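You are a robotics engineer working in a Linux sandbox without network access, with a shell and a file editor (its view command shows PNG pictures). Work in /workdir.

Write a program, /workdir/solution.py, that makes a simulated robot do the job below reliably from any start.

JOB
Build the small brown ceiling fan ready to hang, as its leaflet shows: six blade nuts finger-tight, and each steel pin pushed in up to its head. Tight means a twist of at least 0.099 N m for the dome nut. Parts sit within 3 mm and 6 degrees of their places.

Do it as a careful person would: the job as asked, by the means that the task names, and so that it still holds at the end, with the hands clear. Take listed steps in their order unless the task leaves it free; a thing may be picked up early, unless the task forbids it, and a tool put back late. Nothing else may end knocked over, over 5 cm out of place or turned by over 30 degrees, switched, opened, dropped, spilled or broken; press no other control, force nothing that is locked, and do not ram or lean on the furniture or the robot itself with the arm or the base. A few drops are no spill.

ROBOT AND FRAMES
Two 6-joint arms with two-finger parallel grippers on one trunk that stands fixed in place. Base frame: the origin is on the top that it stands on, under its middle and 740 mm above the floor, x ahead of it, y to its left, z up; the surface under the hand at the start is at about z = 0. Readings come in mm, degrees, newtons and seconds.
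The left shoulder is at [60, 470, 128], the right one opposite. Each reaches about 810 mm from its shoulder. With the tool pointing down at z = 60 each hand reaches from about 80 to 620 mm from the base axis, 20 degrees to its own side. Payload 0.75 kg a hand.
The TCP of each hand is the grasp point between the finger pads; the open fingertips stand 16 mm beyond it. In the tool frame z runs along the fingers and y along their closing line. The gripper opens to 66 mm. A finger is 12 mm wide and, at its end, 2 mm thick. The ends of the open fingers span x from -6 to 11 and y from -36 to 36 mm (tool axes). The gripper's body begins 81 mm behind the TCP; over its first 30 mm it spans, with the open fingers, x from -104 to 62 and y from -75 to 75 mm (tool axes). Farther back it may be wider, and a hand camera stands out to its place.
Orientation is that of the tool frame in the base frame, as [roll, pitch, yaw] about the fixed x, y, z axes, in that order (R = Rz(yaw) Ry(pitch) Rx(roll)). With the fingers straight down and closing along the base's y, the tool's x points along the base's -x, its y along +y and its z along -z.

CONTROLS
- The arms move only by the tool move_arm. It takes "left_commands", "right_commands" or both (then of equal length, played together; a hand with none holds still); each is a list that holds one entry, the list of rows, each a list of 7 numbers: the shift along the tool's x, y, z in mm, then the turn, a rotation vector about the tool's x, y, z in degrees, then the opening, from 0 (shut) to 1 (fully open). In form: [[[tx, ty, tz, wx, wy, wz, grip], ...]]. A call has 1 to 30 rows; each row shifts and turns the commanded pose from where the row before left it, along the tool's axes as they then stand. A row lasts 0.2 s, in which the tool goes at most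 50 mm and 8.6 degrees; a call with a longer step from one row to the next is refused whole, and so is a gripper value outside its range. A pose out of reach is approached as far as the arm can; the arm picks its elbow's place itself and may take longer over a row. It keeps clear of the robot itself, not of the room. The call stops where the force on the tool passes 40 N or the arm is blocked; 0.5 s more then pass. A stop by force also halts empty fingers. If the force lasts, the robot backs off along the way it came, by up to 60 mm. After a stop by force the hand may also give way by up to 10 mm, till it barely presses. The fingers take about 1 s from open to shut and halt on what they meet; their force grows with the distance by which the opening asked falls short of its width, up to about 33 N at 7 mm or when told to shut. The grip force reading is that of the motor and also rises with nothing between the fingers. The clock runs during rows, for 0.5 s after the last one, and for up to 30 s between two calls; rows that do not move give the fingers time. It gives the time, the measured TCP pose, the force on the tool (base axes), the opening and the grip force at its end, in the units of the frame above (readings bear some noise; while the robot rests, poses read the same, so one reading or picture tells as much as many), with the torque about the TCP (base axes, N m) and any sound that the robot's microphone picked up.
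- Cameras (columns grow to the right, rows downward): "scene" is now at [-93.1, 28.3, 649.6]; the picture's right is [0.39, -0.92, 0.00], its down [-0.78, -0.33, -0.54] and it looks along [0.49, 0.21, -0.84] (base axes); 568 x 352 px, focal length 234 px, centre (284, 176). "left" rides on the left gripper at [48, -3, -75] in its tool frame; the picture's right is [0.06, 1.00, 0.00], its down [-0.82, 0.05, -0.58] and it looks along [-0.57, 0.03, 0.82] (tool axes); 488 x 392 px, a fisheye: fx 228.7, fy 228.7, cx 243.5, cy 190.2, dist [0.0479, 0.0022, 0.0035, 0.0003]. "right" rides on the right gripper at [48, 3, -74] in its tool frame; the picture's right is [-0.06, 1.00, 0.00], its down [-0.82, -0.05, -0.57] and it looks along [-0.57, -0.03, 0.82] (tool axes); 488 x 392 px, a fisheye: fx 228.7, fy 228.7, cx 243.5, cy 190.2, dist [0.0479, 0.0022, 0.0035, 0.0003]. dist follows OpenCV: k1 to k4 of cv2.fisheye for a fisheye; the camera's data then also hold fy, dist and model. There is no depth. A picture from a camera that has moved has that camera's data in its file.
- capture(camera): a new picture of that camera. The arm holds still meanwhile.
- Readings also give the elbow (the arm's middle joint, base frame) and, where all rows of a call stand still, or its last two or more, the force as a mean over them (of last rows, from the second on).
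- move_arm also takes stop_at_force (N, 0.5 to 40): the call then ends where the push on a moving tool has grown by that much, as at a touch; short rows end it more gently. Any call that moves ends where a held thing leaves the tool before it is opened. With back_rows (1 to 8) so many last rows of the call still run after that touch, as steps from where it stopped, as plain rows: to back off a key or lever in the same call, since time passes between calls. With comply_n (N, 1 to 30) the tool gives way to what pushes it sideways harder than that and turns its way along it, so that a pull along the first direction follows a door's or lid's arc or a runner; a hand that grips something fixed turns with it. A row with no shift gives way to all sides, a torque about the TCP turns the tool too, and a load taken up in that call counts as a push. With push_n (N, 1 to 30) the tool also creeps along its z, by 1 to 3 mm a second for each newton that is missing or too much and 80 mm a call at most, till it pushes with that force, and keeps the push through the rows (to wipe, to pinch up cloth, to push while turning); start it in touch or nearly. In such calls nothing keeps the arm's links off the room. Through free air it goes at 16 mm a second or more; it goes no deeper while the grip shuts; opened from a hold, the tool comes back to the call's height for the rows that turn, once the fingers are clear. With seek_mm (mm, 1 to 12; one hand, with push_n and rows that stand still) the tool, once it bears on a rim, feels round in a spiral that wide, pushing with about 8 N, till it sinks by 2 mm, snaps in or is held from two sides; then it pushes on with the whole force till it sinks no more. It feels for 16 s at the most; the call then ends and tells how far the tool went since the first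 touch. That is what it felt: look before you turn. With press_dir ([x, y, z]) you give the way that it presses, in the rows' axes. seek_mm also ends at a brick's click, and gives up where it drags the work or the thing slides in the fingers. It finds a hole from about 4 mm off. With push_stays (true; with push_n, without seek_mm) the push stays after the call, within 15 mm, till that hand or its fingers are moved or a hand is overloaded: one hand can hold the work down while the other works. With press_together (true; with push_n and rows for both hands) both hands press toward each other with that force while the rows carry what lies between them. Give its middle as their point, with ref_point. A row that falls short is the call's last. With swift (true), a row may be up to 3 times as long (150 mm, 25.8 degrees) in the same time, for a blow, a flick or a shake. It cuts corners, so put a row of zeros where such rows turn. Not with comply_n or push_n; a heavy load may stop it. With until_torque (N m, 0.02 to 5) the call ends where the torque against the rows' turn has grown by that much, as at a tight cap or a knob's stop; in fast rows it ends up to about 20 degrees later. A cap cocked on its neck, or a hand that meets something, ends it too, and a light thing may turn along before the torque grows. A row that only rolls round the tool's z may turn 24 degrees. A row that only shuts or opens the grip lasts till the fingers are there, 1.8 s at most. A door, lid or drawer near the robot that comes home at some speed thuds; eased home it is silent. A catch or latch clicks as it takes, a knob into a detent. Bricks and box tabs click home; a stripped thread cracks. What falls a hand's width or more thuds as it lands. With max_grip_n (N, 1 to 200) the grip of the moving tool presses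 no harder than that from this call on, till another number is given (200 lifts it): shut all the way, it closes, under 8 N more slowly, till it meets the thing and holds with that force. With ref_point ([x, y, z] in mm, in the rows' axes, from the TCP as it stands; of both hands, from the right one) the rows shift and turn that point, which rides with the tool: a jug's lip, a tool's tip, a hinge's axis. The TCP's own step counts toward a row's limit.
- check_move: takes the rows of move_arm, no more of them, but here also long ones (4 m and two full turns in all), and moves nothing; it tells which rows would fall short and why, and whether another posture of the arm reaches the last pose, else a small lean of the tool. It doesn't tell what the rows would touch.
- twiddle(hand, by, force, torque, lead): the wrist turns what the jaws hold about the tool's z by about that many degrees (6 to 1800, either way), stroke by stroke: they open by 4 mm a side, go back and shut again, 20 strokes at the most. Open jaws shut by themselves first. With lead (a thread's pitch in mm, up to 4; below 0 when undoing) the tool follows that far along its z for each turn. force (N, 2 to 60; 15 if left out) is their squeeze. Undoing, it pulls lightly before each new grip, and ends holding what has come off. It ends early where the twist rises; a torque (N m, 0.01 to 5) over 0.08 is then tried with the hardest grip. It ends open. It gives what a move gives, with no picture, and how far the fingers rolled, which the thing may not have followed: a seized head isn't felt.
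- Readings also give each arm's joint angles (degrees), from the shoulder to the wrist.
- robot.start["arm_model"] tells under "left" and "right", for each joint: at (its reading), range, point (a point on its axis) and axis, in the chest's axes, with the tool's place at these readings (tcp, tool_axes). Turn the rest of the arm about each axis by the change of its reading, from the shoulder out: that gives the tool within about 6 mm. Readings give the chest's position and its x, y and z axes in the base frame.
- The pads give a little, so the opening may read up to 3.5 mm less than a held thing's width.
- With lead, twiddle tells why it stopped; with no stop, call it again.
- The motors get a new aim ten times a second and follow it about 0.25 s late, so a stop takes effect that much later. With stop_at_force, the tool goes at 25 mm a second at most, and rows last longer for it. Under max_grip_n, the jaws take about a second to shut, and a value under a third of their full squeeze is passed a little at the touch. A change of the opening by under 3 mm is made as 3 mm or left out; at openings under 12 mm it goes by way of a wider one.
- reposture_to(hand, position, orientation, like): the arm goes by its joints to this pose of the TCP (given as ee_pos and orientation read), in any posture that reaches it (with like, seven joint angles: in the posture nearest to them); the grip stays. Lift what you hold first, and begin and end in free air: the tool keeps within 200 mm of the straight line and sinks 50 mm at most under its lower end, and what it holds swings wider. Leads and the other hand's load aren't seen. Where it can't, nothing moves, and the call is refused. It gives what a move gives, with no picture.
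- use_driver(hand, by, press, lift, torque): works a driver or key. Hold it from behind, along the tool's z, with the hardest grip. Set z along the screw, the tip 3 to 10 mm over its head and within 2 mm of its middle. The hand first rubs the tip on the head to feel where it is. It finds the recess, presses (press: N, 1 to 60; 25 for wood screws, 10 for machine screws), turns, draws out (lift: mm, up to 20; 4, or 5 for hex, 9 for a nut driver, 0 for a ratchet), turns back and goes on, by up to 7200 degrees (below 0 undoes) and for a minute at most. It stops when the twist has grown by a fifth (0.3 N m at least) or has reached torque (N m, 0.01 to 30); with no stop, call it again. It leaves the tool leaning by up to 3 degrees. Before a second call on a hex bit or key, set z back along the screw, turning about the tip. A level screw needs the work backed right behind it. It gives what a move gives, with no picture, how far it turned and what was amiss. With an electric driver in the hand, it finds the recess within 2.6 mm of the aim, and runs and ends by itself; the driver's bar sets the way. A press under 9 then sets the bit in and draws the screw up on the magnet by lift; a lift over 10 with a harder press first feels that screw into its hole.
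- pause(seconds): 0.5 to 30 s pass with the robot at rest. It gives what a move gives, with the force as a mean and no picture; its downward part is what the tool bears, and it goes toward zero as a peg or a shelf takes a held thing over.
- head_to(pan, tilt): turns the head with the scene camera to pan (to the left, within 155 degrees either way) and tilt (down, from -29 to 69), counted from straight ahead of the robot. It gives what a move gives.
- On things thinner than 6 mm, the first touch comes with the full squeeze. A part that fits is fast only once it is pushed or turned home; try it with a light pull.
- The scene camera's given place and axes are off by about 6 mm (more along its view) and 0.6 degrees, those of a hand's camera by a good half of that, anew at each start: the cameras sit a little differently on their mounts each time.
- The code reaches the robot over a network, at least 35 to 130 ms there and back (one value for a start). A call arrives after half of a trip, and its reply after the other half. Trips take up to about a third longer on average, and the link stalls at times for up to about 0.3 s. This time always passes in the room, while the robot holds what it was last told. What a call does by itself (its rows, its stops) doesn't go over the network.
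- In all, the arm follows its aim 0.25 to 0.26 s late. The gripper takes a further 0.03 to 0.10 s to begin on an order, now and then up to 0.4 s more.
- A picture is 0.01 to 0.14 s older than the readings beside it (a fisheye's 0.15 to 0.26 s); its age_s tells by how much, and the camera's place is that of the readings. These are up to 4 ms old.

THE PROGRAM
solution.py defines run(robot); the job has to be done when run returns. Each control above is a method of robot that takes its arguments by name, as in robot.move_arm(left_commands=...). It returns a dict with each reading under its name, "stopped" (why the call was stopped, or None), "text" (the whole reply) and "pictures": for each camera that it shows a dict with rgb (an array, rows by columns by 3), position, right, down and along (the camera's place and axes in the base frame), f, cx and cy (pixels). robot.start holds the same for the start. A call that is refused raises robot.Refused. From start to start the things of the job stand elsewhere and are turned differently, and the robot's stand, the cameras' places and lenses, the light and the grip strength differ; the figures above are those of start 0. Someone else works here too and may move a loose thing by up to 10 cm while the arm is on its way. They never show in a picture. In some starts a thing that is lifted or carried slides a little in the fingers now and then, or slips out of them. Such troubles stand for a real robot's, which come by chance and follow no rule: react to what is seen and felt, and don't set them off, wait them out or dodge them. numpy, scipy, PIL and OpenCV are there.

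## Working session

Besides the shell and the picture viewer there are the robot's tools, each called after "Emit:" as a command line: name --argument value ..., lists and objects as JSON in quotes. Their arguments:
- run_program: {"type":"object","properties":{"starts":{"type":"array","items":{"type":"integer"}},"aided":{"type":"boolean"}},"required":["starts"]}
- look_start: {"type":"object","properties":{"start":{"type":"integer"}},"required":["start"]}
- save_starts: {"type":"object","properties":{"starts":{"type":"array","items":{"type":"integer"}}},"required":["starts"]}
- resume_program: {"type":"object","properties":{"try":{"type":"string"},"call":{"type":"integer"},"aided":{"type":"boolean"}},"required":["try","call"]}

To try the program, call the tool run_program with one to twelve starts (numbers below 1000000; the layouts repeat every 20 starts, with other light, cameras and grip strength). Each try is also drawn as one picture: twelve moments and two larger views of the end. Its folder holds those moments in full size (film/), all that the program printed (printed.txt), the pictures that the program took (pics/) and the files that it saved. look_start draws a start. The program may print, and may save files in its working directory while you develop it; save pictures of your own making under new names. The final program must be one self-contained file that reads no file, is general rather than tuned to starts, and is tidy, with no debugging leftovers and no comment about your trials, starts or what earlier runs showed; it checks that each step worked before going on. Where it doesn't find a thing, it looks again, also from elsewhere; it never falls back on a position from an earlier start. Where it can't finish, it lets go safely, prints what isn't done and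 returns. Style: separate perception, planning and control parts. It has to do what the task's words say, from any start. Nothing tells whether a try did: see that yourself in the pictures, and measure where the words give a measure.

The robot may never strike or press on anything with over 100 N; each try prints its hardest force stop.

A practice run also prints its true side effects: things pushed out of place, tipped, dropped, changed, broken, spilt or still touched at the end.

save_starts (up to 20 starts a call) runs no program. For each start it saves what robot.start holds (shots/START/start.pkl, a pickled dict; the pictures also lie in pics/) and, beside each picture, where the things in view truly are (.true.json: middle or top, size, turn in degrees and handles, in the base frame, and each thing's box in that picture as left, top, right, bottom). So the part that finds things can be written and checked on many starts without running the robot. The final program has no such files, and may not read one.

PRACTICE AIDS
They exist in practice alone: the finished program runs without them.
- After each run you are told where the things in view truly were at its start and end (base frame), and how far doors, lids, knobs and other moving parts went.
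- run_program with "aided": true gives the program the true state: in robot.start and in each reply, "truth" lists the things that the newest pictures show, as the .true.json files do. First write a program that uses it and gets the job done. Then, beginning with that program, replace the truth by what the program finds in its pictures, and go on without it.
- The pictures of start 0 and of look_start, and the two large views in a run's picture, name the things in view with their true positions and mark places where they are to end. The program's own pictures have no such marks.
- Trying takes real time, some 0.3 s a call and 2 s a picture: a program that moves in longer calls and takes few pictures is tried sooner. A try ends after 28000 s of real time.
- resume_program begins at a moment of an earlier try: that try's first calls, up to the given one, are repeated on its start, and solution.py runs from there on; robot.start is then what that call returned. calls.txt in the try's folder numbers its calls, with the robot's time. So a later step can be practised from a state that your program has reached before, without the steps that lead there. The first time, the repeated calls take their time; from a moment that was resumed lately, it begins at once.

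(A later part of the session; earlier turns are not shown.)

```bash
cd /workdir; cat src/j_handling.py; cat dev/harness.py
```

```text
# ======================================================================================
# Control: taking, carrying and leaving parts under the eye of the hand's camera
# ======================================================================================

PADS = shift(4, 0, 8)
TRIALS = ((0, 0), (0, 0), (1.3, 0), (-1.3, 0), (0, 1.3), (0, -1.3))
PIN_INSIDE = 24.0


class Missing(Trouble):
    """A part is not where it was thought to be."""

    def __init__(self, thing):
        super().__init__(f"the {thing.kind.name} is not where it was")
        self.thing = thing


class Hold:
    """A part in the fingers: its pose in the tool's axes with the doubt about it, and the opening that it makes."""

    def __init__(self, thing, grasp, seen, width):
        self.thing, self.grasp, self.width = thing, grasp, width
        slid = difference(PADS, seen @ grasp.T @ PADS) * (1, 0, 1, 0, 1, 0)
        self.T = nudged(PADS, slid) @ inv(PADS) @ inv(grasp.T)
        self.pivot = 0.3 if thing.kind is NUT else 1.0
        self.C = spread([0.8, 0.5, 0.8, 0.8, 2.5 * self.pivot, 3 if thing.kind is ROD else 1], PADS, self.T)

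    @property
    def skin(self):
        return apply(self.T, self.thing.kind.skin)

    @property
    def slid(self):
        """How the part has shifted and turned between the pads, from where the grasp should have it."""
        return difference(PADS, self.T @ self.grasp.T @ PADS)


def fit_near_or_far(mesh, T, near, far, view, blockers=None):
    """A fit within the near covariance, unless one within the far covariance is clearly better."""
    found = fit(mesh, [(T, near)], [view], blockers)
    if found.support < 0.8:
        other = fit(mesh, [(T, far)], [view], blockers, keep=3)
        if other.score > found.score + 0.07 and other.count > 0.75 * found.count:
            return other
    return found


def convincing(found, kind):
    return found.support > 0.55 * kind.clarity and found.count > 20


class Handling(Workshop):
    """Moves parts about."""

    def go_to(self, arm, tool):
        q = arm.planner.posture(tool)
        if q is None:
            raise Trouble("a pose is out of reach")
        self.move(arm, q)

    def see_loose(self, thing, view, doubt=2.5):
        """Fit a resting part near where it is thought to be."""
        round_ = not thing.kind.period and abs(thing.T[2, 2]) > 0.99
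        guesses = [on_table(thing.T, doubt, 0.1 if round_ else 4)]
        found = fit(thing.kind.mesh, guesses, [view], blockers_of(self.room.others(thing)))
        if convincing(found, thing.kind) and found.support + 0.5 * found.contrast > 0.75 * thing.kind.clarity:
            thing.T = found.T
        elif not thing.confirmed:
            raise Missing(thing)
        thing.confirmed = False

    def see_held(self, arm, view):
        hold, tool = arm.hold, arm.tool
        self.feel_held(arm)
        near = hold.C + spread([0.3, 0.05, 0.3, 0.1, hold.pivot, 0.1], PADS, hold.T)
        far = hold.C + spread([3, 0.3, 4, 0.5, 7, 1], PADS, hold.T)
        blockers = blockers_of(self.room.others(hold.thing))
        found = fit_near_or_far(hold.thing.kind.mesh, tool @ hold.T, near, far, view, blockers)
        if found.support > 0.45 * hold.thing.kind.clarity:
            hold.T, hold.C = inv(tool) @ found.T, found.C
        hold.thing.T = tool @ hold.T

    @staticmethod
    def feel_held(arm):
        hold = arm.hold
        hold.thing.T = arm.tool @ hold.T
        if arm.width < hold.width - min(3.0, 0.5 * hold.width):
            raise Missing(hold.thing)

    def see_fan(self, view):
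        """Follow the fan over the table. Gives the motor's pose as it seems here, with the arm's own errors."""
        firm, motor = [t for t in self.room.things if t.firm], self.motor.T
        error = spread([0.5] * 3 + [0.15] * 3, view.T, motor)
        near, far = (error + spread([s, s, 0, 0, 0, s]) for s in (1.2, 5))
        mesh = sum((t.kind.mesh.at(inv(motor) @ t.T) for t in firm), Mesh())
        found = fit_near_or_far(mesh, motor, near, far, view, blockers_of(self.room.others(*firm)))
        if not convincing(found, MOTOR) or found.count < 60:
            return motor
        change = level(found.T) @ inv(motor)
        for thing in self.room.things:
            if thing.fitted:
                thing.T = change @ thing.T
        return found.T

    def see_host(self, host, view):
        """The pose of a part of the fan as it seems here."""
        guess = self.see_fan(view) @ inv(self.motor.T) @ host.T
        if host.firm:
            return guess
        C = host.play + spread([0.7] * 3 + [0.15] * 3, view.T, guess)
        found = fit(host.kind.mesh, [(guess, C)], [view], blockers_of(self.room.others(host)))
        return found.T if convincing(found, host.kind) else guess

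    def take(self, arm, thing, stance):
        """Grasp a part. A resting one is sighted from close by first, and lifted afterwards.

        The table is mapped by the left arm, so where the right one sees a part a little off, it is that arm which errs.
        """
        grasp, turning, before = stance.grasp, inv(thing.T) @ stance.T, thing.T
        arm.grip = grasp.opening / FULL_OPENING
        self.go_to(arm, moved(stance.tool, stance.back))
        if not thing.fitted:
            self.see_loose(thing, arm.look(), 2.5 if arm is self.left else 4)
            off = apply(before, grasp.point) - apply(thing.T, grasp.point)
            if arm is self.right and np.linalg.norm(off) < 12:
                arm.calibration.base, thing.T = moved(arm.calibration.base, off), moved(thing.T, off)
            elif np.linalg.norm(off) > 7:
                raise Trouble(f"the {thing.kind.name} has moved")
        tool, back = thing.T @ turning @ grasp.T, unit(stance.back)
        arm.line(moved(tool, stance.back / 2), 9, rest=0)
        arm.line(moved(tool, 4 * back), 7)
        arm.settle(moved(tool, 4 * back), (0, 0, 12), back, 0.6)
        arm.line(moved(arm.tool, back * ((tool - arm.tool)[:3, 3] @ back)), 3, touching=True)
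        width = arm.open_to(0, max_grip_n=SQUEEZE.get(thing.kind, 200))
        if not max(grasp.width - 3.5, 0.3 * grasp.width) < width < grasp.width + 1:
            arm.open_to(grasp.opening)
            raise Missing(thing)
        thing.T = thing.T @ turning
        arm.carry(Hold(thing, grasp, inv(arm.tool) @ thing.T, width))
        if not thing.fitted:
            arm.line(moved(arm.tool, stance.way), 8)
            self.see_held(arm, arm.look())

    def put(self, arm, stance):
        """Lay the held part on the table."""
        thing = arm.hold.thing
        self.go_to(arm, moved(stance.T, stance.way) @ inv(arm.hold.T))
        self.see_held(arm, arm.look())
        lowest = apply(stance.T @ inv(arm.hold.T), hand_skin(arm.width)[0])[:, 2].min()
        goal = moved(stance.T, max(0, 1.5 - lowest) * EZ)
        arm.line(moved(goal, 0.3 * stance.way) @ inv(arm.hold.T), 8, rest=0)
        arm.line(moved(goal, 5 * EZ) @ inv(arm.hold.T), 4)
        self.advance(arm, goal, EZ, -1)
        self.let_go(arm, stance.back)
        thing.T = moved(stance.T, (thing.T - stance.T)[:3, 3] * (1, 1, 0))
        self.see_loose(thing, arm.look())

    def align(self, arm, host, seat, peek):
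        """Hold the part at an offset from its seat, as pictures show the two. Gives the host's pose."""
        def tool(T):
            return T @ pose(peek) @ seat @ inv(arm.hold.T)

        self.go_to(arm, tool(host.T))
        for _ in range(3):
            view = arm.look()
            self.see_held(arm, view)
            seen = self.see_host(host, view)
            aim = moved(tool(host.T), ((seen - host.T) @ seat)[:3, 3])
            step = difference(arm.tool, aim)
            if np.linalg.norm(step[:3]) < 6 and np.linalg.norm(step[3:]) < 4:
                break
            arm.line(aim)
        return seen

    @staticmethod
    def poise(arm, goal, way, point, within=0.6):
        """Stop the held part short of its place by that way, with a point of it exactly in line."""
        tool = moved(goal, way) @ inv(arm.hold.T)
        arm.line(moved(tool, 6 * unit(way)), 9, rest=0, touching=True)
        arm.line(tool, 4)
        arm.settle(tool, apply(arm.hold.T, point), way, within)

    def advance(self, arm, goal, way, short):
        """Go straight on against a way till the held part is that short of its place. Gives the distance left."""
        left = self.left_to(arm, goal, way)
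        guard = {"stop_at_force": 24} if left > short + 12 else {}
        arm.line(moved(arm.tool, way * (short - left)), 3 if abs(left - short) < 20 else 5, touching=True, **guard)
        return self.left_to(arm, goal, way)

    def left_to(self, arm, goal, way):
        self.feel_held(arm)
        return (arm.hold.thing.T - goal)[:3, 3] @ way

    def back_off(self, arm, joint, goal, way):
        arm.relax()
        self.advance(arm, goal, way, joint.peek @ joint.way)

    def insert(self, arm, joint, host, seat):
        """Slide the held part onto its seat, in stages. Where it does not go in, back off and aim anew."""
        way = host.T[:3, :3] @ joint.way
        across = unit(np.cross(way, arm.tool[:3, 1]))
        stages = [(joint.depth - 6, 3.3)] + [(joint.depth - 15, 5)] * (joint.depth > 20)
        stages.append((-2.5, min(10, joint.depth / 2.3)))
        for a, b in TRIALS:
            seen = self.align(arm, host, seat, joint.peek)
            goal = moved(seen @ seat, a * across + b * np.cross(way, across))
            self.poise(arm, goal, (joint.depth + 3) * way, joint.tip)
            for short, allowance in stages:
                self.advance(arm, goal, way, short)
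                self.see_held(arm, arm.look())
                if (apply(arm.hold.thing.T, joint.tip) - apply(goal, joint.tip)) @ way > short + allowance:
                    break
            else:
                return
            self.back_off(arm, joint, goal, way)
        raise Trouble(f"the {joint.kind.name} does not go in")

    def see_rocking(self, view, bore, guess, sway):
        """Fit the parts round a pin's bore as one body, which may have rocked that far. Gives the bore's pose."""
        near = [t for t in self.room.things if t.fitted and np.linalg.norm(t.middle - bore[:3, 3]) < 125]
        mesh = sum((t.kind.mesh.at(inv(bore) @ t.T) for t in near), Mesh())
        foot = self.motor.T @ shift(z=60)
        rocking = np.degrees(sway / distance(foot, bore))
        C = spread([0.8, 0.5 + 0.4 * sway, 0.2, rocking, 0.2, 1], foot, bore) + spread([0.3] * 3 + [0.1] * 3, view.T, bore)
        return fit(mesh, [(guess, C)], [view], blockers_of(self.room.others(*near)), keep=3).T

    def insert_pin(self, arm, joint, host, seat):
        """Set the held pin into its hole, deep enough to stay there.

        The fan rocks under a light push, so each step counts only as far as the fan has not given way to it. Inside,
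        the pin goes along the bore's proper line, which turns a twisted host back, and wriggles so as not to jam.
        """
        way, height = host.T[:3, :3] @ joint.way, shift(z=seat[2, 3])
        for a, b in TRIALS:
            seen = self.align(arm, host, seat, joint.peek)
            bore = pose((seen @ height)[:3, 3], host.T[:3, :3])
            goal = bore @ inv(height) @ seat
            mouth = pose((seen @ seat)[:3, 3] + a * bore[:3, 0] + b * EZ, goal[:3, :3])
            self.poise(arm, mouth, (joint.depth + 3) * way, joint.tip)
            upright = self.see_rocking(arm.look(), host.T @ height, bore, 1.5)
            left, sway = self.advance(arm, mouth, way, joint.depth - 6.5), 3.0
            wriggle = 1.2
            for _ in range(6):
                rocked = self.see_rocking(arm.look(), host.T @ height, moved(upright, -sway * way), 4)
                sway = (upright - rocked)[:3, 3] @ way
                inside = joint.depth - left - sway
                if inside < 3:
                    break
                if sway > 2.5:
                    left, wriggle = self.advance(arm, goal, way, left + sway - 1), min(wriggle + 0.9, 4)
                if inside > PIN_INSIDE - 3.5:
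                    return
                lefts = np.linspace(left, max(left - 10, joint.depth - PIN_INSIDE), 4)[1:]
                for left, lift in zip(lefts, (wriggle, -wriggle, 0)):
                    arm.line(moved(goal, left * way + lift * EZ) @ inv(arm.hold.T), 3, rest=0, touching=True)
                left, sway = self.left_to(arm, goal, way), 3.0
            self.back_off(arm, joint, goal, way)
        raise Trouble("the pin does not go in")

    @staticmethod
    def let_go(arm, back=None):
        hold = arm.hold
        hold.thing.T = arm.tool @ hold.T
        arm.carry(None)
        arm.relax()
        arm.open_to(hold.grasp.opening)
        arm.line(arm.tool @ shift(z=-APPROACH) if back is None else moved(arm.tool, back), 8)

    def withdraw(self, arm):
        """After a trouble, take the hand out from among the parts by the freest straight way."""
        if arm.hold:
            arm.open_to(0)
            try:
                self.feel_held(arm)
            except Missing:
                self.forget(arm.hold.thing)
                arm.hold = None
        arm.carry(arm.hold)
        obstacles, tool = self.room.obstacles([arm.hold and arm.hold.thing]), arm.tool
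        load = arm.hold and arm.hold.skin

        def room(way):
            postures = [arm.planner.posture(moved(tool, s * way)) for s in (0.25, 0.5, 1)]
            return sum(-99 if q is None else arm.planner.gap(q, obstacles, arm.width, load) for q in postures)

        arm.relax()
        ways = [APPROACH * unit(way) for way in (EZ, -tool[:3, 2], EZ - tool[:3, 2])] + [0 * EZ]
        if arm.hold and arm.hold.thing.kind is PIN:
            ways.append(-APPROACH * arm.hold.thing.T[:3, 2])
        arm.line(moved(tool, max(ways[::-1], key=room)), 6, touching=True)

    def forget(self, thing):
        if thing in self.room.things:
            self.room.things.remove(thing)
            self.lost.append(thing)


# ---------------- development harness (not part of the final program) ----------------
import pickle as _pk, time as _tm, os as _os, traceback as _tb
np.set_printoptions(precision=2, suppress=True, linewidth=200)
_G = globals()
import builtins as _bi
_LOG = [None]
def print(*a, **k):
    k.pop('flush', None)
    _bi.print(*a, **k, file=_LOG[0], flush=True)
JOINTS = [j for joint, nuts in BLADE_JOINTS for j in (joint, *nuts)] + HANGER_JOINTS
class _P(_pk.Pickler):
    def persistent_id(s, o):
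        if isinstance(o, Kind): return ('g', [k for k, v in _G.items() if v is o][0])
        if isinstance(o, type) and _G.get(o.__name__) is o and o.__module__ == Kind.__module__: return ('g', o.__name__)
        if isinstance(o, (Recorder, Replayer)): return ('robot', 0)
        if isinstance(o, Joint): return ('joint', JOINTS.index(o))
    def reducer_override(s, o):
        if not isinstance(o, type) and type(o).__module__ == Kind.__module__ and _G.get(type(o).__name__) is type(o):
            d = dict(o.__dict__)
            return object.__new__, (type(o),), d
        return NotImplemented
def _load(f, robot):
    class U(_pk.Unpickler):
        def persistent_load(s, p):
            if p[0] == 'lump': return [v for k, v in RESTS.items() if k.name == p[1]][0][p[2]][2][0]
            if p[0] == 'joint': return JOINTS[p[1]]
            return robot if p[0] == 'robot' else _G[p[1]]
    return U(open(f, 'rb')).load()
def _strip(r):
    r = dict(r)
    if r.get('pictures'): r['pictures'] = {c: {k: v for k, v in p.items() if k != 'rgb'} for c, p in r['pictures'].items()}
    return r
class Recorder:
    live = True
    def __init__(s, robot, n=0):
        s.r, s.start, s.Refused, s.n, s.log, s.wall = robot, robot.start, robot.Refused, n, {}, {}
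        s.log['start'] = robot.start; s.truth = robot.start.get('truth'); s.t = 0
    def __getattr__(s, name):
        def call(**k):
            t = _tm.time()
            try: r = getattr(s.r, name)(**k)
            except s.Refused as e:
                print('REFUSED', name, e); raise
            s.n += 1; s.log[s.n] = (name, k, _strip(r)); s.wall[name] = s.wall.get(name, 0) + _tm.time() - t
            s.truth = r.get('truth', s.truth); s.t = r.get('t', s.t)
            extra = [l for l in r.get('text', '').split('\n') if not (l.startswith('stops so far') or l.startswith(('t:', 'left_', 'right_', 'chest', 'head pan', 'truth', 'left joints allow', 'right joints allow')))]
            if extra and name != 'capture': print('   #%d %s:' % (s.n, name), ' | '.join(extra)[:600])
            return r
        return call
    def save(s): _pk.dump(s.log, open('log.pkl', 'wb'))
class Replayer:
    live = False
    class Refused(Exception): pass
    def __init__(s, folder, n=0):
        s.f, s.n, s.log = folder, n, _pk.load(open(folder + '/log.pkl', 'rb')); s.start = s.log['start']; s.truth = None; s.t = 0; s.wall = {}
    def reply(s, n):
        r = dict(s.log[n][2])
        if r.get('pictures'):
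            import glob
            caps = [k for k in s.log if k != 'start' and s.log[k][2].get('pictures')]
            files = [f for f in sorted(glob.glob(s.f + '/pics/*.png'), key=lambda f: int(f.split('/')[-1].split('_')[0])) if '/000_' not in f]
            f = files[len(files) - len(caps) + caps.index(n)]
            r['pictures'] = {c: {**p, 'rgb': cv2.imread(f)[..., ::-1].copy()} for c, p in r['pictures'].items()}
        return r
    def __getattr__(s, name):
        def call(**k):
            if s.n + 1 not in s.log or s.log[s.n + 1][0] != name: raise EOFError('replay diverges at %d: %s' % (s.n + 1, name))
            s.n += 1; r = s.reply(s.n); s.truth = r.get('truth', s.truth); s.t = r.get('t', s.t)
            return r
        return call
    def save(s): pass
def checkpoint(job, name):
    R = job.robot
    print('== %s  call %d  t %.0f  cpu %.0f  wall' % (name, R.n, R.t, _tm.process_time()), {k: round(v) for k, v in R.wall.items()}, flush=True)
    if R.live: _P(open('ck_%03d.pkl' % R.n, 'wb')).dump(job); R.save()
    _sheets(R)
_fit0, _SHOTS, _ROBOT, TRACE = fit, [], [None], [True]
def fit(mesh, guesses, views, blockers=None, keep=2):
    import sys
    r = _fit0(mesh, guesses, views, blockers, keep)
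    who = sys._getframe(1).f_code.co_name
    if who == 'fit_near_or_far': who = sys._getframe(2).f_code.co_name + ('+far' if keep == 3 else '')
    if TRACE[0] and len(views) == 1 and hasattr(views[0], 'shot') and who not in ('detect', 'sight_landmark'):
        v, n = views[0], _ROBOT[0].n if _ROBOT[0] else 0
        g = guesses[0][0]; tool = v.T @ inv(_MOUNT[0]); p = tool @ shift(0, 0, 12)
        d = difference(p, r.T @ inv(g) @ p)
        text = '%s s%.2f n%d c%.2f' % (who, r.support, r.count, r.contrast)
        print('   #%d %s  moved(tool axes) %s' % (n, text, d))
        if not _SHOTS or _SHOTS[-1][0] is not v.rgb: _SHOTS.append([v.rgb, n, [], []])
        o = Outline(v, mesh, r.T, np.zeros((0, 3, 3)) if blockers is None else blockers, 1500)
        _SHOTS[-1][2].append(v.project(apply(r.T, o.local))); _SHOTS[-1][3].append(text)
    return r
_MOUNT = [pose((48, -3, -75), Rotation.from_matrix(np.array([[0.06, 1, 0], [-0.82, 0.05, -0.58], [-0.57, 0.03, 0.82]]).T).as_matrix())]
def _sheets(R, out='.'):
    while _SHOTS:
        part = _SHOTS[:12]; del _SHOTS[:12]; M = np.zeros((520 * -(-len(part) // 4), 2000, 3), np.uint8)
        for k, (rgb, n, pts, texts) in enumerate(part):
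            s = 1.9; A = np.array([[-s, 0, 250 + s * 243], [0, -s, 260 + s * 125]])
            im = cv2.warpAffine(rgb[..., ::-1].copy(), A, (500, 520), flags=cv2.INTER_CUBIC)
            for j, (P, t) in enumerate(zip(pts, texts)):
                col = [(0, 255, 0), (255, 255, 0), (255, 0, 255), (0, 0, 255)][j % 4]
                for p in P @ A[:, :2].T + A[:, 2]: cv2.circle(im, tuple(p.round().astype(int)), 0, col, -1)
                cv2.putText(im, '#%d %s' % (n, t), (3, 14 + 15 * j), 0, .45, col)
            M[k // 4 * 520:k // 4 * 520 + 520, k % 4 * 500:k % 4 * 500 + 500] = im
        cv2.imwrite('%s/dbg_%03d.jpg' % (out, part[0][1]), M, [1, 92])
def truth(job, name=None, low=-99):
    T = job.robot.truth or []
    for t in T:
        if (name is None or name in t['name']) and (t['centre'][2] > low): print('     truth', t['name'], t['centre'], 'yaw', t['yaw'], 'tilt', t['tilt'])
def state(arm, text=''):
    r = arm.reply; s = arm.side
    print('   @%d %s tool %s width %.1f gripF %.1f F %s Tq %s bias %s' % (_ROBOT[0].n, text, arm.tool[:3, 3], arm.width, r[s + '_grip_force'], r[s + '_wrist_force'], r[s + '_torque'], arm.bias))
_settle0 = Arm.settle
def _settle(self, *a, **k):
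    n = _ROBOT[0].n if _ROBOT[0] else 0; r = _settle0(self, *a, **k)
    if _ROBOT[0]: print('   settle %d calls -> %.2f' % (_ROBOT[0].n - n, r))
    return r
Arm.settle = _settle
_follow0, _FOL = Arm.follow, []
def _follow(self, path, rest=1, touching=False, **k):
    q0 = self.q.copy(); r = _follow0(self, path, rest, touching, **k)
    if self.robot.live:
        h = self.hold; _FOL.append((self.side, _ROBOT[0].n, q0, np.array(path)[-1], self.q.copy(), self.aim.copy(), self.bias.copy(), touching, self.sure, h and h.thing.kind.name))
    return r
Arm.follow = _follow
RESUME, LIMIT = None, 900
_rock0 = Assembly.see_rocking
def _rock(self, view, bore, *a):
    r = _rock0(self, view, bore, *a); print('   rocking', difference(bore, r)); truth(self, 'shackle' if bore[2, 3] > 200 else 'rod', 60); return r
Assembly.see_rocking = _rock
def _upgrade(job):
    for t in job.room.things: t.confirmed = getattr(t, 'confirmed', False)
    for arm in (job.left, job.right):
        if not hasattr(arm, 'bias'): arm.carry(arm.hold); arm.sure = False
class Overtime(BaseException): pass
def _watchdog(seconds):
    import threading, ctypes, signal
    main = threading.get_ident()
    def bark():
        _tm.sleep(seconds); ctypes.pythonapi.PyThreadState_SetAsyncExc(ctypes.c_ulong(main), ctypes.py_object(Overtime)); _tm.sleep(90); _os._exit(3)
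    threading.Thread(target=bark, daemon=True).start()
def run(robot):
    _watchdog(LIMIT)
    R = _ROBOT[0] = Recorder(robot, RESUME[1] if RESUME else 0); _LOG[0] = open('log.txt', 'w')
    try:
        job = None
        if RESUME: job = _load('/workdir/runs/%s/ck_%03d.pkl' % RESUME, R); job.__class__ = Assembly; _upgrade(job)
        experiment(R, job)
    except (Exception, Overtime): print(_tb.format_exc()); _bi.print(_tb.format_exc()[-300:])
    finally: _sheets(R); R.save(); _pk.dump(_FOL, open('follow.pkl', 'wb')); print('maxrss', __import__('resource').getrusage(0).ru_maxrss // 1024, 'calls', R.n, 't', R.t, 'cpu', round(_tm.process_time()), {k: round(v) for k, v in R.wall.items()})
_detect0 = detect
def detect(kind, *a, **k):
    r = _detect0(kind, *a, **k)
    if _LOG[0]: print('detect', kind.name, ' '.join('(%d,%d)m%.2f' % (*apply(f.T, kind.middle)[:2], f.merit) for f in r))
    return r

def _name(a):
    if isinstance(a, Joint): return '%s#%d' % (a.kind.name, JOINTS.index(a))
    if isinstance(a, Thing): return '%s(%d,%d,%d)' % (a.kind.name, *a.middle)
    if isinstance(a, Kind): return a.name
    if isinstance(a, Arm): return a.side
    if isinstance(a, Stance): return 'lean%d/h%d' % (angle_between(a.tool[:3, 2], -EZ), heading(-a.tool[:3, 0]))
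    if isinstance(a, (bool, np.bool_)): return str(a)
    if isinstance(a, (int, float)): return '%.2f' % a
    if isinstance(a, np.ndarray) and a.ndim == 1: return str(a)
    if isinstance(a, tuple): return ' '.join(map(_name, a))
    return ''
def _trace(cls, name, after=None):
    f0 = getattr(cls, name)
    def f(self, *a, **k):
        if not _LOG[0]: return f0(self, *a, **k)
        print('> %s %s  @%d' % (name, _name(a), _ROBOT[0].n))
        r = f0(self, *a, **k)
        if _name(r): print('< %s %s' % (name, _name(r)))
        if after: after(self, *a)
        return r
    setattr(cls, name, f)
def _after_mount(job, joint):
    truth(job, joint.kind.name.split()[-1], 60); checkpoint(job, 'done ' + _name(joint))
def _after_take(job, arm, thing, stance):
    state(arm, 'held'); print('     hold', difference(PADS, arm.hold.T @ stance.grasp.T @ PADS)); truth(job, thing.kind.name.split()[-1], thing.middle[2] - 15)
for _n in 'put align insert insert_pin pinch press_home set_nut reseat inspect measure park search start_nut sight_nut run_down tighten turn_in confirm check_pins true_heading check_blade withdraw find_holes call_right_arm'.split(): _trace(Assembly, _n)
_trace(Assembly, 'advance', lambda job, arm, *a: state(arm))
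_trace(Assembly, 'take', _after_take); _trace(Assembly, 'mount', _after_mount); _trace(Assembly, 'screw_on', _after_mount)
```

```bash
cd /workdir/runs/030_start30; grep -n "^== " log.txt | tail -5; awk '/== done.*call 691/{f=1} f' log.txt | grep -v "^detect" | cut -c1-220 | head -150
```

```text
404:== done nut#5  call 514  t 916  cpu 50  wall {'reposture_to': 11, 'move_arm': 946, 'capture': 136}
415:== done nut#4  call 531  t 937  cpu 51  wall {'reposture_to': 11, 'move_arm': 964, 'capture': 137}
482:== done blade#6  call 602  t 1052  cpu 58  wall {'reposture_to': 11, 'move_arm': 1050, 'capture': 154}
565:== done nut#7  call 691  t 1232  cpu 69  wall {'reposture_to': 11, 'move_arm': 1234, 'capture': 169}
689:== done nut#8  call 827  t 1449  cpu 81  wall {'reposture_to': 17, 'move_arm': 1468, 'capture': 189}
== done nut#7  call 691  t 1232  cpu 69  wall {'reposture_to': 11, 'move_arm': 1234, 'capture': 169}
> screw_on nut#8  @691
> start_nut nut#8  @691
> park nut(505,159,7)  @691
> take left nut(505,159,7) lean19/h-57  @691
   #695 see_loose s0.73 n88 c0.83  moved(tool axes) [-0.54  0.03 -0.02  0.09  0.09 -0.16]
   settle 2 calls -> 0.51
   #703 see_held s0.81 n57 c0.71  moved(tool axes) [-0.47 -0.05 -0.55  0.29 -0.16 -1.34]
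   @703 held tool [507.14 160.57  62.37] width 13.6 gripF 8.2 F [0.7, -0.7, -3.1] Tq [-0.15, -0.11, 0.06] bias [ 0.   -0.11  0.08 -0.05 -0.09  0.03]
     hold [ 1.02 -0.1  -0.34  0.31  0.45 -1.34]
     truth dome nut [388.0, 102.0, 86.0] yaw 117.0 tilt 0
     truth dome nut [505.0, 162.0, 51.0] yaw -75.0 tilt 0
> put left lean19/h-15  @703
   #707 see_held s0.83 n59 c0.69  moved(tool axes) [ 0.12 -0.02  0.08 -0.04 -0.38 -0.27]
> advance left  [0. 0. 1.] -1.00  @709
< advance -0.64
   @710  tool [309.81  -9.78  19.37] width 13.6 gripF 8.7 F [1.0, -1.4, 1.9] Tq [0.14, 0.09, 0.05] bias [ 0.07 -0.11  0.04 -0.07 -0.11  0.2 ]
   #714 see_loose s0.84 n79 c0.83  moved(tool axes) [-0.27 -2.07 -0.02 -2.81 -0.04 -7.7 ]
> take left nut(310,-9,7) lean0/h-6  @714
   #716 see_loose s0.84 n86 c0.85  moved(tool axes) [ 0.6   0.13 -0.23  0.14 -0.03 -4.91]
   settle 0 calls -> 0.14
   #722 see_held s0.83 n56 c0.73  moved(tool axes) [ 0.48 -0.01 -0.9  -0.36 -0.95  0.47]
   @722 held tool [309.2   -8.55  60.81] width 12.4 gripF 10.0 F [0.1, -0.2, -4.2] Tq [-0.12, -0.12, 0.01] bias [ 0.    0.02 -0.11  0.    0.09  0.  ]
     hold [ 0.18 -0.02 -2.37 -0.36 -0.94  0.47]
     truth dome nut [389.0, 198.0, 86.0] yaw 126.0 tilt 0
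     truth dome nut [308.0, -7.0, 52.0] yaw -33.0 tilt 0
> align left motor(338,148,68)  [ 0.  0. 34.]  @722
   #726 see_held s0.78 n55 c0.60  moved(tool axes) [-0.   -0.03 -0.16  0.03  0.31 -0.23]
   #726 see_held+far s0.76 n54 c0.62  moved(tool axes) [ 0.3  -0.08 -0.81  0.12  1.19 -0.67]
   #726 see_fan s0.42 n251 c0.22  moved(tool axes) [-0.82 -0.98  1.19 -0.03 -0.   -0.33]
   #726 see_fan+far s0.44 n253 c0.22  moved(tool axes) [ 0.63  5.05  1.15 -0.01 -0.08  0.8 ]
> set_nut nut#8   @726
   settle 2 calls -> 0.64
> advance left  [0. 0. 1.] 5.60  @730
< advance 9.34
   @731  tool [354.63 217.22 100.41] width 12.4 gripF 9.5 F [-0.6, 0.3, 9.5] Tq [0.12, 0.14, 0.03] bias [ 0.06  0.13 -0.27 -0.03  0.16 -0.04]
   settle 2 calls -> 0.21
> advance left  [0. 0. 1.] 5.60  @735
< advance 9.54
   @736  tool [354.33 217.51 100.61] width 12.4 gripF 9.5 F [-0.9, 0.6, 10.3] Tq [0.08, 0.15, -0.01] bias [ 0.06  0.1  -0.22 -0.04  0.1  -0.04]
> turn_in nut#8  @736
   #738 see_held s0.71 n56 c0.12  moved(tool axes) [ 0.74  0.05  0.61 -0.11 -0.4  -0.31]
   #738 see_held+far s0.82 n65 c0.73  moved(tool axes) [ 0.34  0.14 -8.23 -0.39 -6.34 -1.21]
   #738 see_fan s0.12 n179 c-0.01  moved(tool axes) [-0.31 -0.52  2.37 -0.05 -0.    0.2 ]
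   #738 see_fan+far s0.38 n183 c0.26  moved(tool axes) [ 0.74  2.26  2.   -0.13 -0.05  5.09]
   #740 see_held s0.78 n63 c0.70  moved(tool axes) [ 1.08 -0.03 -0.28  0.18  0.96 -0.06]
   #740 see_held+far s0.77 n61 c0.63  moved(tool axes) [-0.04 -0.11  2.59  0.08  5.68  0.91]
   #740 see_fan s0.36 n204 c0.24  moved(tool axes) [-1.02  2.52  1.18 -0.2  -0.17  2.44]
   #740 see_fan+far s0.42 n203 c0.31  moved(tool axes) [-0.76  3.12  1.34 -0.11 -0.12  2.87]
< turn_in [ 0.12 -0.14  5.61]
> sight_nut nut#8  @741
   #743 see_fan s0.31 n207 c0.10  moved(tool axes) [-0.48 -1.18  1.06  0.21 -0.06 -0.16]
   #743 see_fan+far s0.29 n191 c0.11  moved(tool axes) [-2.94  6.82  1.73 -0.04 -0.04 -0.15]
   #743 sight_nut s0.84 n116 c0.77  moved(tool axes) [ 0.    0.24 -1.92  0.36 -0.01  6.17]
< sight_nut  9.00
> run_down nut#8  9.00  @743
   settle 2 calls -> 0.74
< run_down False
> sight_nut nut#8  @751
   #753 see_fan s0.41 n222 c0.21  moved(tool axes) [ 0.11 -1.45 -0.14  0.08 -0.07 -0.15]
   #753 see_fan+far s0.34 n213 c0.13  moved(tool axes) [ 1.05  5.92  0.99 -0.25 -0.17  1.3 ]
   #753 sight_nut s0.85 n107 c0.74  moved(tool axes) [0.17 0.15 0.22 0.1  0.05 7.9 ]
< sight_nut  5.92
> run_down nut#8  5.92  @753
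   settle 1 calls -> 0.66
< run_down False
> sight_nut nut#8  @760
   #762 see_fan s0.37 n212 c0.08  moved(tool axes) [ 0.19 -1.41  1.28  0.1   0.01 -0.25]
   #762 see_fan+far s0.32 n203 c0.12  moved(tool axes) [ 1.38  6.4   1.65 -0.2   0.02  1.44]
   #762 sight_nut s0.86 n107 c0.73  moved(tool axes) [ 0.44 -0.22  0.64 -0.21 -0.22  7.15]
< sight_nut  2.44
> run_down nut#8  2.44  @762
   settle 1 calls -> 0.79
   #765 move_arm: stopped in row 9 (left hand): the torque grew by the amount asked; the commanded pose is now the measured one
< run_down True
> sight_nut nut#8  @765
   #767 see_fan s0.31 n210 c0.09  moved(tool axes) [ 0.24 -2.15  1.42 -0.21 -0.07  0.2 ]
   #767 see_fan+far s0.30 n196 c0.13  moved(tool axes) [ 1.36  6.32  1.43 -0.05 -0.06  1.89]
   #767 sight_nut s0.80 n110 c0.73  moved(tool axes) [ -0.37  -2.95  -1.32  -0.3   -0.48 -47.74]
< sight_nut  3.77
> run_down nut#8  3.77  @767
   settle 3 calls -> 0.59
   #772 move_arm: stopped in row 4 (left hand): the torque grew by the amount asked; the commanded pose is now the measured one
< run_down True
> sight_nut nut#8  @772
   #774 see_fan s0.39 n215 c0.19  moved(tool axes) [ 0.28 -1.91  0.35  0.22  0.06  0.07]
   #774 see_fan+far s0.36 n210 c0.19  moved(tool axes) [ 0.48 -2.02  0.63  0.16 -0.04  0.  ]
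   #774 sight_nut s0.82 n119 c0.75  moved(tool axes) [ -0.86  -2.88   0.29  -0.16  -0.08 -40.88]
< sight_nut  3.67
> run_down nut#8  3.67  @774
   settle 7 calls -> 1.53
   #783 move_arm: stopped in row 7 (left hand): the held thing left the tool; the commanded pose is now the measured one
< run_down True
> sight_nut nut#8  @783
   #785 see_fan s0.32 n201 c0.07  moved(tool axes) [ 0.06  3.53  1.19 -0.3  -0.13  0.45]
   #785 see_fan+far s0.30 n205 c0.11  moved(tool axes) [-2.38  4.98  1.77 -0.07 -0.02 -0.04]
   #785 sight_nut s0.85 n121 c0.71  moved(tool axes) [-0.6  -1.21 -3.71  0.25 -0.57 17.46]
< sight_nut  7.19
> run_down nut#8  7.19  @785
   settle 3 calls -> 0.70
   #790 move_arm: stopped in row 5 (left hand): the held thing left the tool; the commanded pose is now the measured one
< run_down True
> sight_nut nut#8  @790
   #792 see_fan s0.21 n238 c0.10  moved(tool axes) [-0.92 -1.29  3.2   0.4  -0.04  0.63]
   #792 see_fan+far s0.37 n228 c0.18  moved(tool axes) [ 0.33  2.98  1.29  0.05 -0.03  1.5 ]
   #792 sight_nut s0.81 n60 c0.71  moved(tool axes) [-2.27 -0.62  2.56 -0.17 -0.38 14.58]
< sight_nut  4.60
> run_down nut#8  4.60  @792
   settle 6 calls -> 1.22
   #800 move_arm: stopped in row 4 (left hand): the held thing left the tool; the commanded pose is now the measured one
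< run_down True
> sight_nut nut#8  @800
   #802 see_fan s0.35 n217 c0.10  moved(tool axes) [ 1.24  0.89  0.51 -0.57 -0.22  1.57]
   #802 see_fan+far s0.38 n215 c0.12  moved(tool axes) [-1.33  4.03  1.06 -0.25 -0.11  0.37]
   #802 sight_nut s0.63 n98 c0.38  moved(tool axes) [-1.   -2.39  3.43 -0.    0.13 -2.52]
< sight_nut  1.12
> tighten nut#8   @802
   settle 2 calls -> 0.68
< tighten True
< screw_on False
     truth dome nut [390.0, 201.0, 87.0] yaw 127.0 tilt 0
     truth dome nut [352.0, 223.0, 87.0] yaw 67.0 tilt 0
     truth dome nut [269.0, 175.0, 86.0] yaw 165.0 tilt 0
     truth dome nut [269.0, 130.0, 86.0] yaw 165.0 tilt 0
== done nut#8  call 827  t 1449  cpu 81  wall {'reposture_to': 17, 'move_arm': 1468, 'capture': 189}
> screw_on nut#7  @827
> sight_nut nut#7  @827
   #832 see_fan s0.38 n229 c0.10  moved(tool axes) [-1.69 -1.65  1.04 -0.03 -0.1  -0.31]
   #832 see_fan+far s0.35 n222 c0.17  moved(tool axes) [-0.81 -4.21  1.47 -0.17  0.07 -0.85]
   #832 sight_nut s0.83 n118 c0.69  moved(tool axes) [ -0.64  -3.25  -5.2   -0.36  -0.41 -36.58]
< sight_nut  5.60
> run_down nut#7  5.60  @832
   settle 3 calls -> 0.61
   #837 move_arm: stopped in row 5 (left hand): the held thing left the tool; the commanded pose is now the measured one
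< run_down True
> sight_nut nut#7  @837
   #839 see_fan s0.33 n213 c0.08  moved(tool axes) [-1.88 -0.51  1.34 -0.05 -0.04 -0.15]
   #839 see_fan+far s0.35 n205 c0.17  moved(tool axes) [-3.66 -3.06  1.72 -0.13 -0.   -3.68]
   #839 sight_nut s0.77 n93 c0.68  moved(tool axes) [  0.91  -4.56  -0.06  -0.66  -0.2  -35.47]
< sight_nut  5.58
> run_down nut#7  5.58  @839
   settle 5 calls -> 0.97
   #846 move_arm: stopped in row 5 (left hand): the held thing left the tool; the commanded pose is now the measured one
< run_down True
> sight_nut nut#7  @846
   #848 see_fan s0.34 n216 c0.08  moved(tool axes) [-0.2  -3.16  0.33 -0.02 -0.09  0.95]
   #848 see_fan+far s0.35 n210 c0.20  moved(tool axes) [ 0.56 -5.12  0.87  0.06 -0.03  0.53]
   #848 sight_nut s0.44 n116 c0.25  moved(tool axes) [  0.76  -3.15   3.77  -0.75  -0.17 -37.25]
trouble: the nut is not where it was
> withdraw left  @848
```

```bash
cd /workdir/runs/030_start30; grep -E "see_fan|^== |check_blade|^> (tighten|run_down|set_nut|insert)" log.txt | cut -c1-140 | sed -n 1,150p | awk '{print}' | sed 's/moved(tool axes)//' | cut -c1-100; ls dbg*
```

```text
== surveyed  call 43  t 66  cpu 21  wall {'reposture_to': 1, 'move_arm': 64, 'capture': 40}
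> insert left blade#0 motor(337,148,68)   @58
   #62 see_fan s0.88 n117 c0.86   [ 0.13  0.46  1.13 -0.1   0.08  0.04]
   #73 see_fan s0.89 n109 c0.69   [-0.4  -0.11 -0.12 -0.04  0.06 -0.01]
== done blade#0  call 73  t 128  cpu 25  wall {'reposture_to': 1, 'move_arm': 110, 'capture': 48}
   #88 see_fan s0.88 n458 c0.42   [-0.5   0.08  0.45 -0.04 -0.02 -0.06]
> set_nut nut#1   @88
   #93 see_fan s0.82 n267 c0.32   [-0.33 -3.88 -0.13 -0.02 -0.05  0.68]
   #95 see_fan s0.83 n205 c0.25   [ 0.04 -1.85 -0.4  -0.15  0.04  1.57]
   #101 see_fan s0.88 n433 c0.40   [-1.81 -0.85 -0.17 -0.02  0.   -2.31]
   #131 see_fan s0.90 n467 c0.39   [ 0.25  0.18  0.47 -0.08  0.02  0.03]
> set_nut nut#1   @131
   #138 see_fan s0.83 n272 c0.35   [-0.21  0.05 -0.05 -0.05 -0.09  2.87]
   #140 see_fan s0.89 n202 c0.37   [-0.32 -0.18 -0.24 -0.1   0.11  0.7 ]
   #143 see_fan s0.78 n318 c0.18   [-1.21 -0.41 -0.24 -0.07 -0.02 -2.95]
   #143 see_fan+far s0.80 n323 c0.23   [-0.25 -0.02 -0.22 -0.08  0.03 -3.81]
> run_down nut#1  7.78  @143
   #154 see_fan s0.83 n347 c0.34   [ 0.57 -0.22 -0.04 -0.03 -0.04 -0.07]
> run_down nut#1  4.56  @154
   #166 see_fan s0.82 n328 c0.23   [-0.27 -0.17 -0.02  0.03  0.03 -0.32]
> run_down nut#1  1.47  @166
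   #177 see_fan s0.80 n293 c0.24   [ 0.09  0.32 -0.06 -0.04  0.02  0.28]
   #177 see_fan+far s0.79 n293 c0.24   [ 0.06  0.32 -0.06 -0.04  0.02  0.29]
> tighten nut#1   @177
== done nut#1  call 198  t 344  cpu 28  wall {'reposture_to': 1, 'move_arm': 348, 'capture': 72}
   #216 see_fan s0.93 n426 c0.69   [-0.3  -0.22  0.61 -0.06 -0.05  0.21]
> set_nut nut#2   @216
   #225 see_fan s0.72 n293 c0.62   [-0.4   0.25 -0.28 -0.08 -0.07  4.45]
   #225 see_fan+far s0.73 n290 c0.66   [-0.38  0.26 -0.3  -0.13 -0.04  4.5 ]
   #227 see_fan s0.85 n278 c0.12   [-0.15  0.48 -0.27 -0.06  0.04  1.05]
   #230 see_fan s0.33 n356 c0.18   [-2.27 -1.16  0.98 -0.17 -0.03 -1.6 ]
   #230 see_fan+far s0.89 n359 c0.68   [-0.39 -0.44 -0.42 -0.11 -0.12 -5.61]
> run_down nut#2  7.87  @230
   #240 see_fan s0.92 n358 c0.71   [ 0.01 -0.1  -0.34 -0.08 -0.12  0.21]
> run_down nut#2  4.20  @240
   #251 see_fan s0.94 n350 c0.72   [-0.12  0.19 -0.33 -0.02 -0.13 -0.12]
> run_down nut#2  1.14  @251
   #256 see_fan s0.93 n355 c0.71   [ 0.26 -0.07 -0.33 -0.07 -0.18  0.23]
> tighten nut#2   @256
== done nut#2  call 274  t 484  cpu 30  wall {'reposture_to': 2, 'move_arm': 533, 'capture': 85}
   #279 see_fan s0.80 n380 c0.48   [-0.1   0.06 -0.24 -0.03 -0.01  0.19]
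   #279 see_fan+far s0.80 n380 c0.47   [-0.1   0.06 -0.24 -0.03 -0.01  0.2 ]
> tighten nut#1   @279
== done nut#1  call 291  t 507  cpu 31  wall {'reposture_to': 4, 'move_arm': 560, 'capture': 87}
> check_blade blade#0  @291
   #293 see_fan s0.87 n630 c0.66   [ 0.5   0.21 -0.26 -0.05 -0.    0.17]
   #293 check_blade s0.87 n689 c0.57   [-0.32  0.81 -0.69  0.48  0.3   0.78]
> insert left blade#3 motor(337,148,68)   @334
   #337 see_fan s0.95 n72 c0.85   [ 0.    0.16 -0.04 -0.04  0.08  0.06]
   #349 see_fan s0.97 n69 c0.71   [-0.27 -0.6  -0.25  0.07 -0.01  0.29]
== done blade#3  call 349  t 603  cpu 37  wall {'reposture_to': 5, 'move_arm': 642, 'capture': 109}
   #362 see_fan s0.83 n198 c0.48   [ 0.21 -0.25 -0.44  0.07 -0.05 -0.64]
> set_nut nut#4   @362
   #368 see_fan s0.22 n169 c0.05   [-1.46  2.53  0.06 -0.02 -0.14 -1.41]
   #368 see_fan+far s0.86 n182 c0.24   [-0.51  0.53  0.35 -0.05 -0.19  4.96]
   #370 see_fan s0.80 n273 c0.55   [-1.33  0.27  0.26 -0.01  0.06 -0.85]
   #373 see_fan s0.79 n196 c0.34   [ 0.34  3.77 -0.02 -0.04 -0.04 -1.27]
   #373 see_fan+far s0.78 n196 c0.35   [ 0.32  3.66 -0.01 -0.01 -0.04 -1.36]
> run_down nut#4  7.30  @373
   #382 see_fan s0.81 n201 c0.32   [-0.26 -4.06 -0.22 -0.01  0.   -2.63]
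> run_down nut#4  4.55  @382
   #392 see_fan s0.80 n200 c0.36   [ 0.15 -0.02 -0.29 -0.04 -0.04  0.15]
   #392 see_fan+far s0.79 n200 c0.35   [ 0.19  0.24 -0.3  -0.03 -0.05  0.35]
> run_down nut#4  1.99  @392
   #397 see_fan s0.85 n200 c0.36   [-0.14 -0.06 -0.29 -0.04 -0.1  -0.14]
> tighten nut#4   @397
== done nut#4  call 417  t 731  cpu 39  wall {'reposture_to': 5, 'move_arm': 772, 'capture': 120}
   #453 see_fan s0.79 n253 c0.64   [ 0.22 -0.23 -0.1   0.04  0.01 -0.05]
   #453 see_fan+far s0.79 n253 c0.64   [ 0.22 -0.22 -0.08  0.04  0.   -0.05]
> set_nut nut#5   @453
   #461 see_fan s0.87 n183 c0.42   [ 0.41  0.01 -0.35 -0.08  0.08  1.51]
   #463 see_fan s0.83 n256 c0.40   [ 0.06  0.67 -0.14  0.03  0.01  2.72]
   #466 see_fan s0.79 n197 c0.54   [ 0.37 -0.01 -0.38 -0.14  0.02 -3.92]
   #466 see_fan+far s0.79 n197 c0.54   [ 0.36 -0.03 -0.39 -0.08 -0.01 -3.97]
> run_down nut#5  7.28  @466
   #479 see_fan s0.74 n193 c0.57   [-0.62 -0.33 -0.36 -0.06 -0.14 -0.21]
   #479 see_fan+far s0.75 n192 c0.57   [-0.61 -0.3  -0.36 -0.07 -0.14 -0.19]
> run_down nut#5  4.00  @479
   #488 see_fan s0.75 n194 c0.53   [-0.04 -0.72 -0.51 -0.06 -0.11 -0.28]
   #488 see_fan+far s0.75 n194 c0.53   [-0.04 -0.76 -0.52 -0.07 -0.11 -0.3 ]
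> run_down nut#5  0.98  @488
   #495 see_fan s0.78 n193 c0.51   [ 0.52 -0.12 -0.51 -0.04 -0.09 -0.13]
   #495 see_fan+far s0.77 n193 c0.50   [ 0.51 -0.11 -0.45 -0.05 -0.1  -0.13]
> tighten nut#5   @495
== done nut#5  call 514  t 916  cpu 50  wall {'reposture_to': 11, 'move_arm': 946, 'capture': 136}
   #519 see_fan s0.81 n218 c0.42   [-0.44  0.03 -0.33  0.   -0.02  0.24]
> tighten nut#4   @519
== done nut#4  call 531  t 937  cpu 51  wall {'reposture_to': 11, 'move_arm': 964, 'capture': 137}
> check_blade blade#3  @531
   #533 see_fan s0.84 n409 c0.52   [-0.67 -0.37 -0.26 -0.16 -0.11 -0.06]
   #533 check_blade s0.82 n685 c0.65   [ 1.45  1.21 -1.04  0.65 -0.05  1.14]
> insert left blade#6 motor(338,149,68)   @584
   #588 see_fan s0.88 n59 c0.91   [ 0.93  0.59  0.31 -0.04  0.09  0.08]
   #602 see_fan s0.83 n56 c0.96   [ 0.76  0.38 -0.35 -0.04  0.06  0.16]
== done blade#6  call 602  t 1052  cpu 58  wall {'reposture_to': 11, 'move_arm': 1050, 'capture': 15
   #637 see_fan s0.81 n283 c0.32   [ 0.18  0.89  0.13 -0.08 -0.02  0.03]
> set_nut nut#7   @637
   #643 see_fan s0.83 n205 c0.25   [ 0.25  0.85  0.02 -0.19  0.07  3.09]
   #645 see_fan s0.77 n229 c0.57   [ 0.25  0.85 -0.31  0.12 -0.03  1.89]
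   #645 see_fan+far s0.77 n229 c0.57   [ 0.33  0.95 -0.29  0.15 -0.02  1.99]
   #648 see_fan s0.26 n191 c0.05   [ 4.35  0.92  0.97 -0.06  0.17  1.53]
   #648 see_fan+far s0.74 n189 c0.27   [ 0.65 -0.47 -1.14  0.03 -0.15 -5.15]
> run_down nut#7  6.25  @648
   #658 see_fan s0.77 n198 c0.26   [ 0.31  0.11 -1.79 -0.06 -0.1   0.34]
   #658 see_fan+far s0.77 n198 c0.26   [ 0.29  0.11 -1.79 -0.06 -0.11  0.32]
> run_down nut#7  2.63  @658
   #669 see_fan s0.75 n185 c0.28   [ 0.82 -0.14 -3.17 -0.04 -0.05 -0.12]
   #669 see_fan+far s0.73 n180 c0.20   [-0.7   0.27 -3.27 -0.14  0.01 -1.53]
> run_down nut#7  0.00  @669
   #674 see_fan s0.35 n207 c0.21   [ 0.88 -1.48  1.18 -0.08  0.06 -0.54]
   #674 see_fan+far s0.36 n203 c0.18   [ 0.77 -1.45  1.57 -0.14  0.1  -0.61]
> tighten nut#7   @674
== done nut#7  call 691  t 1232  cpu 69  wall {'reposture_to': 11, 'move_arm': 1234, 'capture': 169}
   #726 see_fan s0.42 n251 c0.22   [-0.82 -0.98  1.19 -0.03 -0.   -0.33]
   #726 see_fan+far s0.44 n253 c0.22   [ 0.63  5.05  1.15 -0.01 -0.08  0.8 ]
> set_nut nut#8   @726
   #738 see_fan s0.12 n179 c-0.01   [-0.31 -0.52  2.37 -0.05 -0.    0.2 ]
   #738 see_fan+far s0.38 n183 c0.26   [ 0.74  2.26  2.   -0.13 -0.05  5.09]
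   #740 see_fan s0.36 n204 c0.24   [-1.02  2.52  1.18 -0.2  -0.17  2.44]
   #740 see_fan+far s0.42 n203 c0.31   [-0.76  3.12  1.34 -0.11 -0.12  2.87]
   #743 see_fan s0.31 n207 c0.10   [-0.48 -1.18  1.06  0.21 -0.06 -0.16]
   #743 see_fan+far s0.29 n191 c0.11   [-2.94  6.82  1.73 -0.04 -0.04 -0.15]
> run_down nut#8  9.00  @743
   #753 see_fan s0.41 n222 c0.21   [ 0.11 -1.45 -0.14  0.08 -0.07 -0.15]
   #753 see_fan+far s0.34 n213 c0.13   [ 1.05  5.92  0.99 -0.25 -0.17  1.3 ]
> run_down nut#8  5.92  @753
   #762 see_fan s0.37 n212 c0.08   [ 0.19 -1.41  1.28  0.1   0.01 -0.25]
   #762 see_fan+far s0.32 n203 c0.12   [ 1.38  6.4   1.65 -0.2   0.02  1.44]
> run_down nut#8  2.44  @762
   #767 see_fan s0.31 n210 c0.09   [ 0.24 -2.15  1.42 -0.21 -0.07  0.2 ]
   #767 see_fan+far s0.30 n196 c0.13   [ 1.36  6.32  1.43 -0.05 -0.06  1.89]
> run_down nut#8  3.77  @767
   #774 see_fan s0.39 n215 c0.19   [ 0.28 -1.91  0.35  0.22  0.06  0.07]
   #774 see_fan+far s0.36 n210 c0.19   [ 0.48 -2.02  0.63  0.16 -0.04  0.  ]
> run_down nut#8  3.67  @774
   #785 see_fan s0.32 n201 c0.07   [ 0.06  3.53  1.19 -0.3  -0.13  0.45]
   #785 see_fan+far s0.30 n205 c0.11   [-2.38  4.98  1.77 -0.07 -0.02 -0.04]
> run_down nut#8  7.19  @785
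   #792 see_fan s0.21 n238 c0.10   [-0.92 -1.29  3.2   0.4  -0.04  0.63]
   #792 see_fan+far s0.37 n228 c0.18   [ 0.33  2.98  1.29  0.05 -0.03  1.5 ]
> run_down nut#8  4.60  @792
   #802 see_fan s0.35 n217 c0.10   [ 1.24  0.89  0.51 -0.57 -0.22  1.57]
   #802 see_fan+far s0.38 n215 c0.12   [-1.33  4.03  1.06 -0.25 -0.11  0.37]
> tighten nut#8   @802
== done nut#8  call 827  t 1449  cpu 81  wall {'reposture_to': 17, 'move_arm': 1468, 'capture': 189}
   #832 see_fan s0.38 n229 c0.10   [-1.69 -1.65  1.04 -0.03 -0.1  -0.31]
   #832 see_fan+far s0.35 n222 c0.17   [-0.81 -4.21  1.47 -0.17  0.07 -0.85]
> run_down nut#7  5.60  @832
   #839 see_fan s0.33 n213 c0.08   [-1.88 -0.51  1.34 -0.05 -0.04 -0.15]
   #839 see_fan+far s0.35 n205 c0.17   [-3.66 -3.06  1.72 -0.13 -0.   -3.68]
dbg_047.jpg
dbg_077.jpg
dbg_140.jpg
dbg_204.jpg
dbg_279.jpg
dbg_293.jpg
dbg_352.jpg
dbg_422.jpg
dbg_495.jpg
dbg_519.jpg
dbg_533.jpg
dbg_596.jpg
dbg_606.jpg
dbg_674.jpg
dbg_695.jpg
dbg_767.jpg
dbg_832.jpg
```

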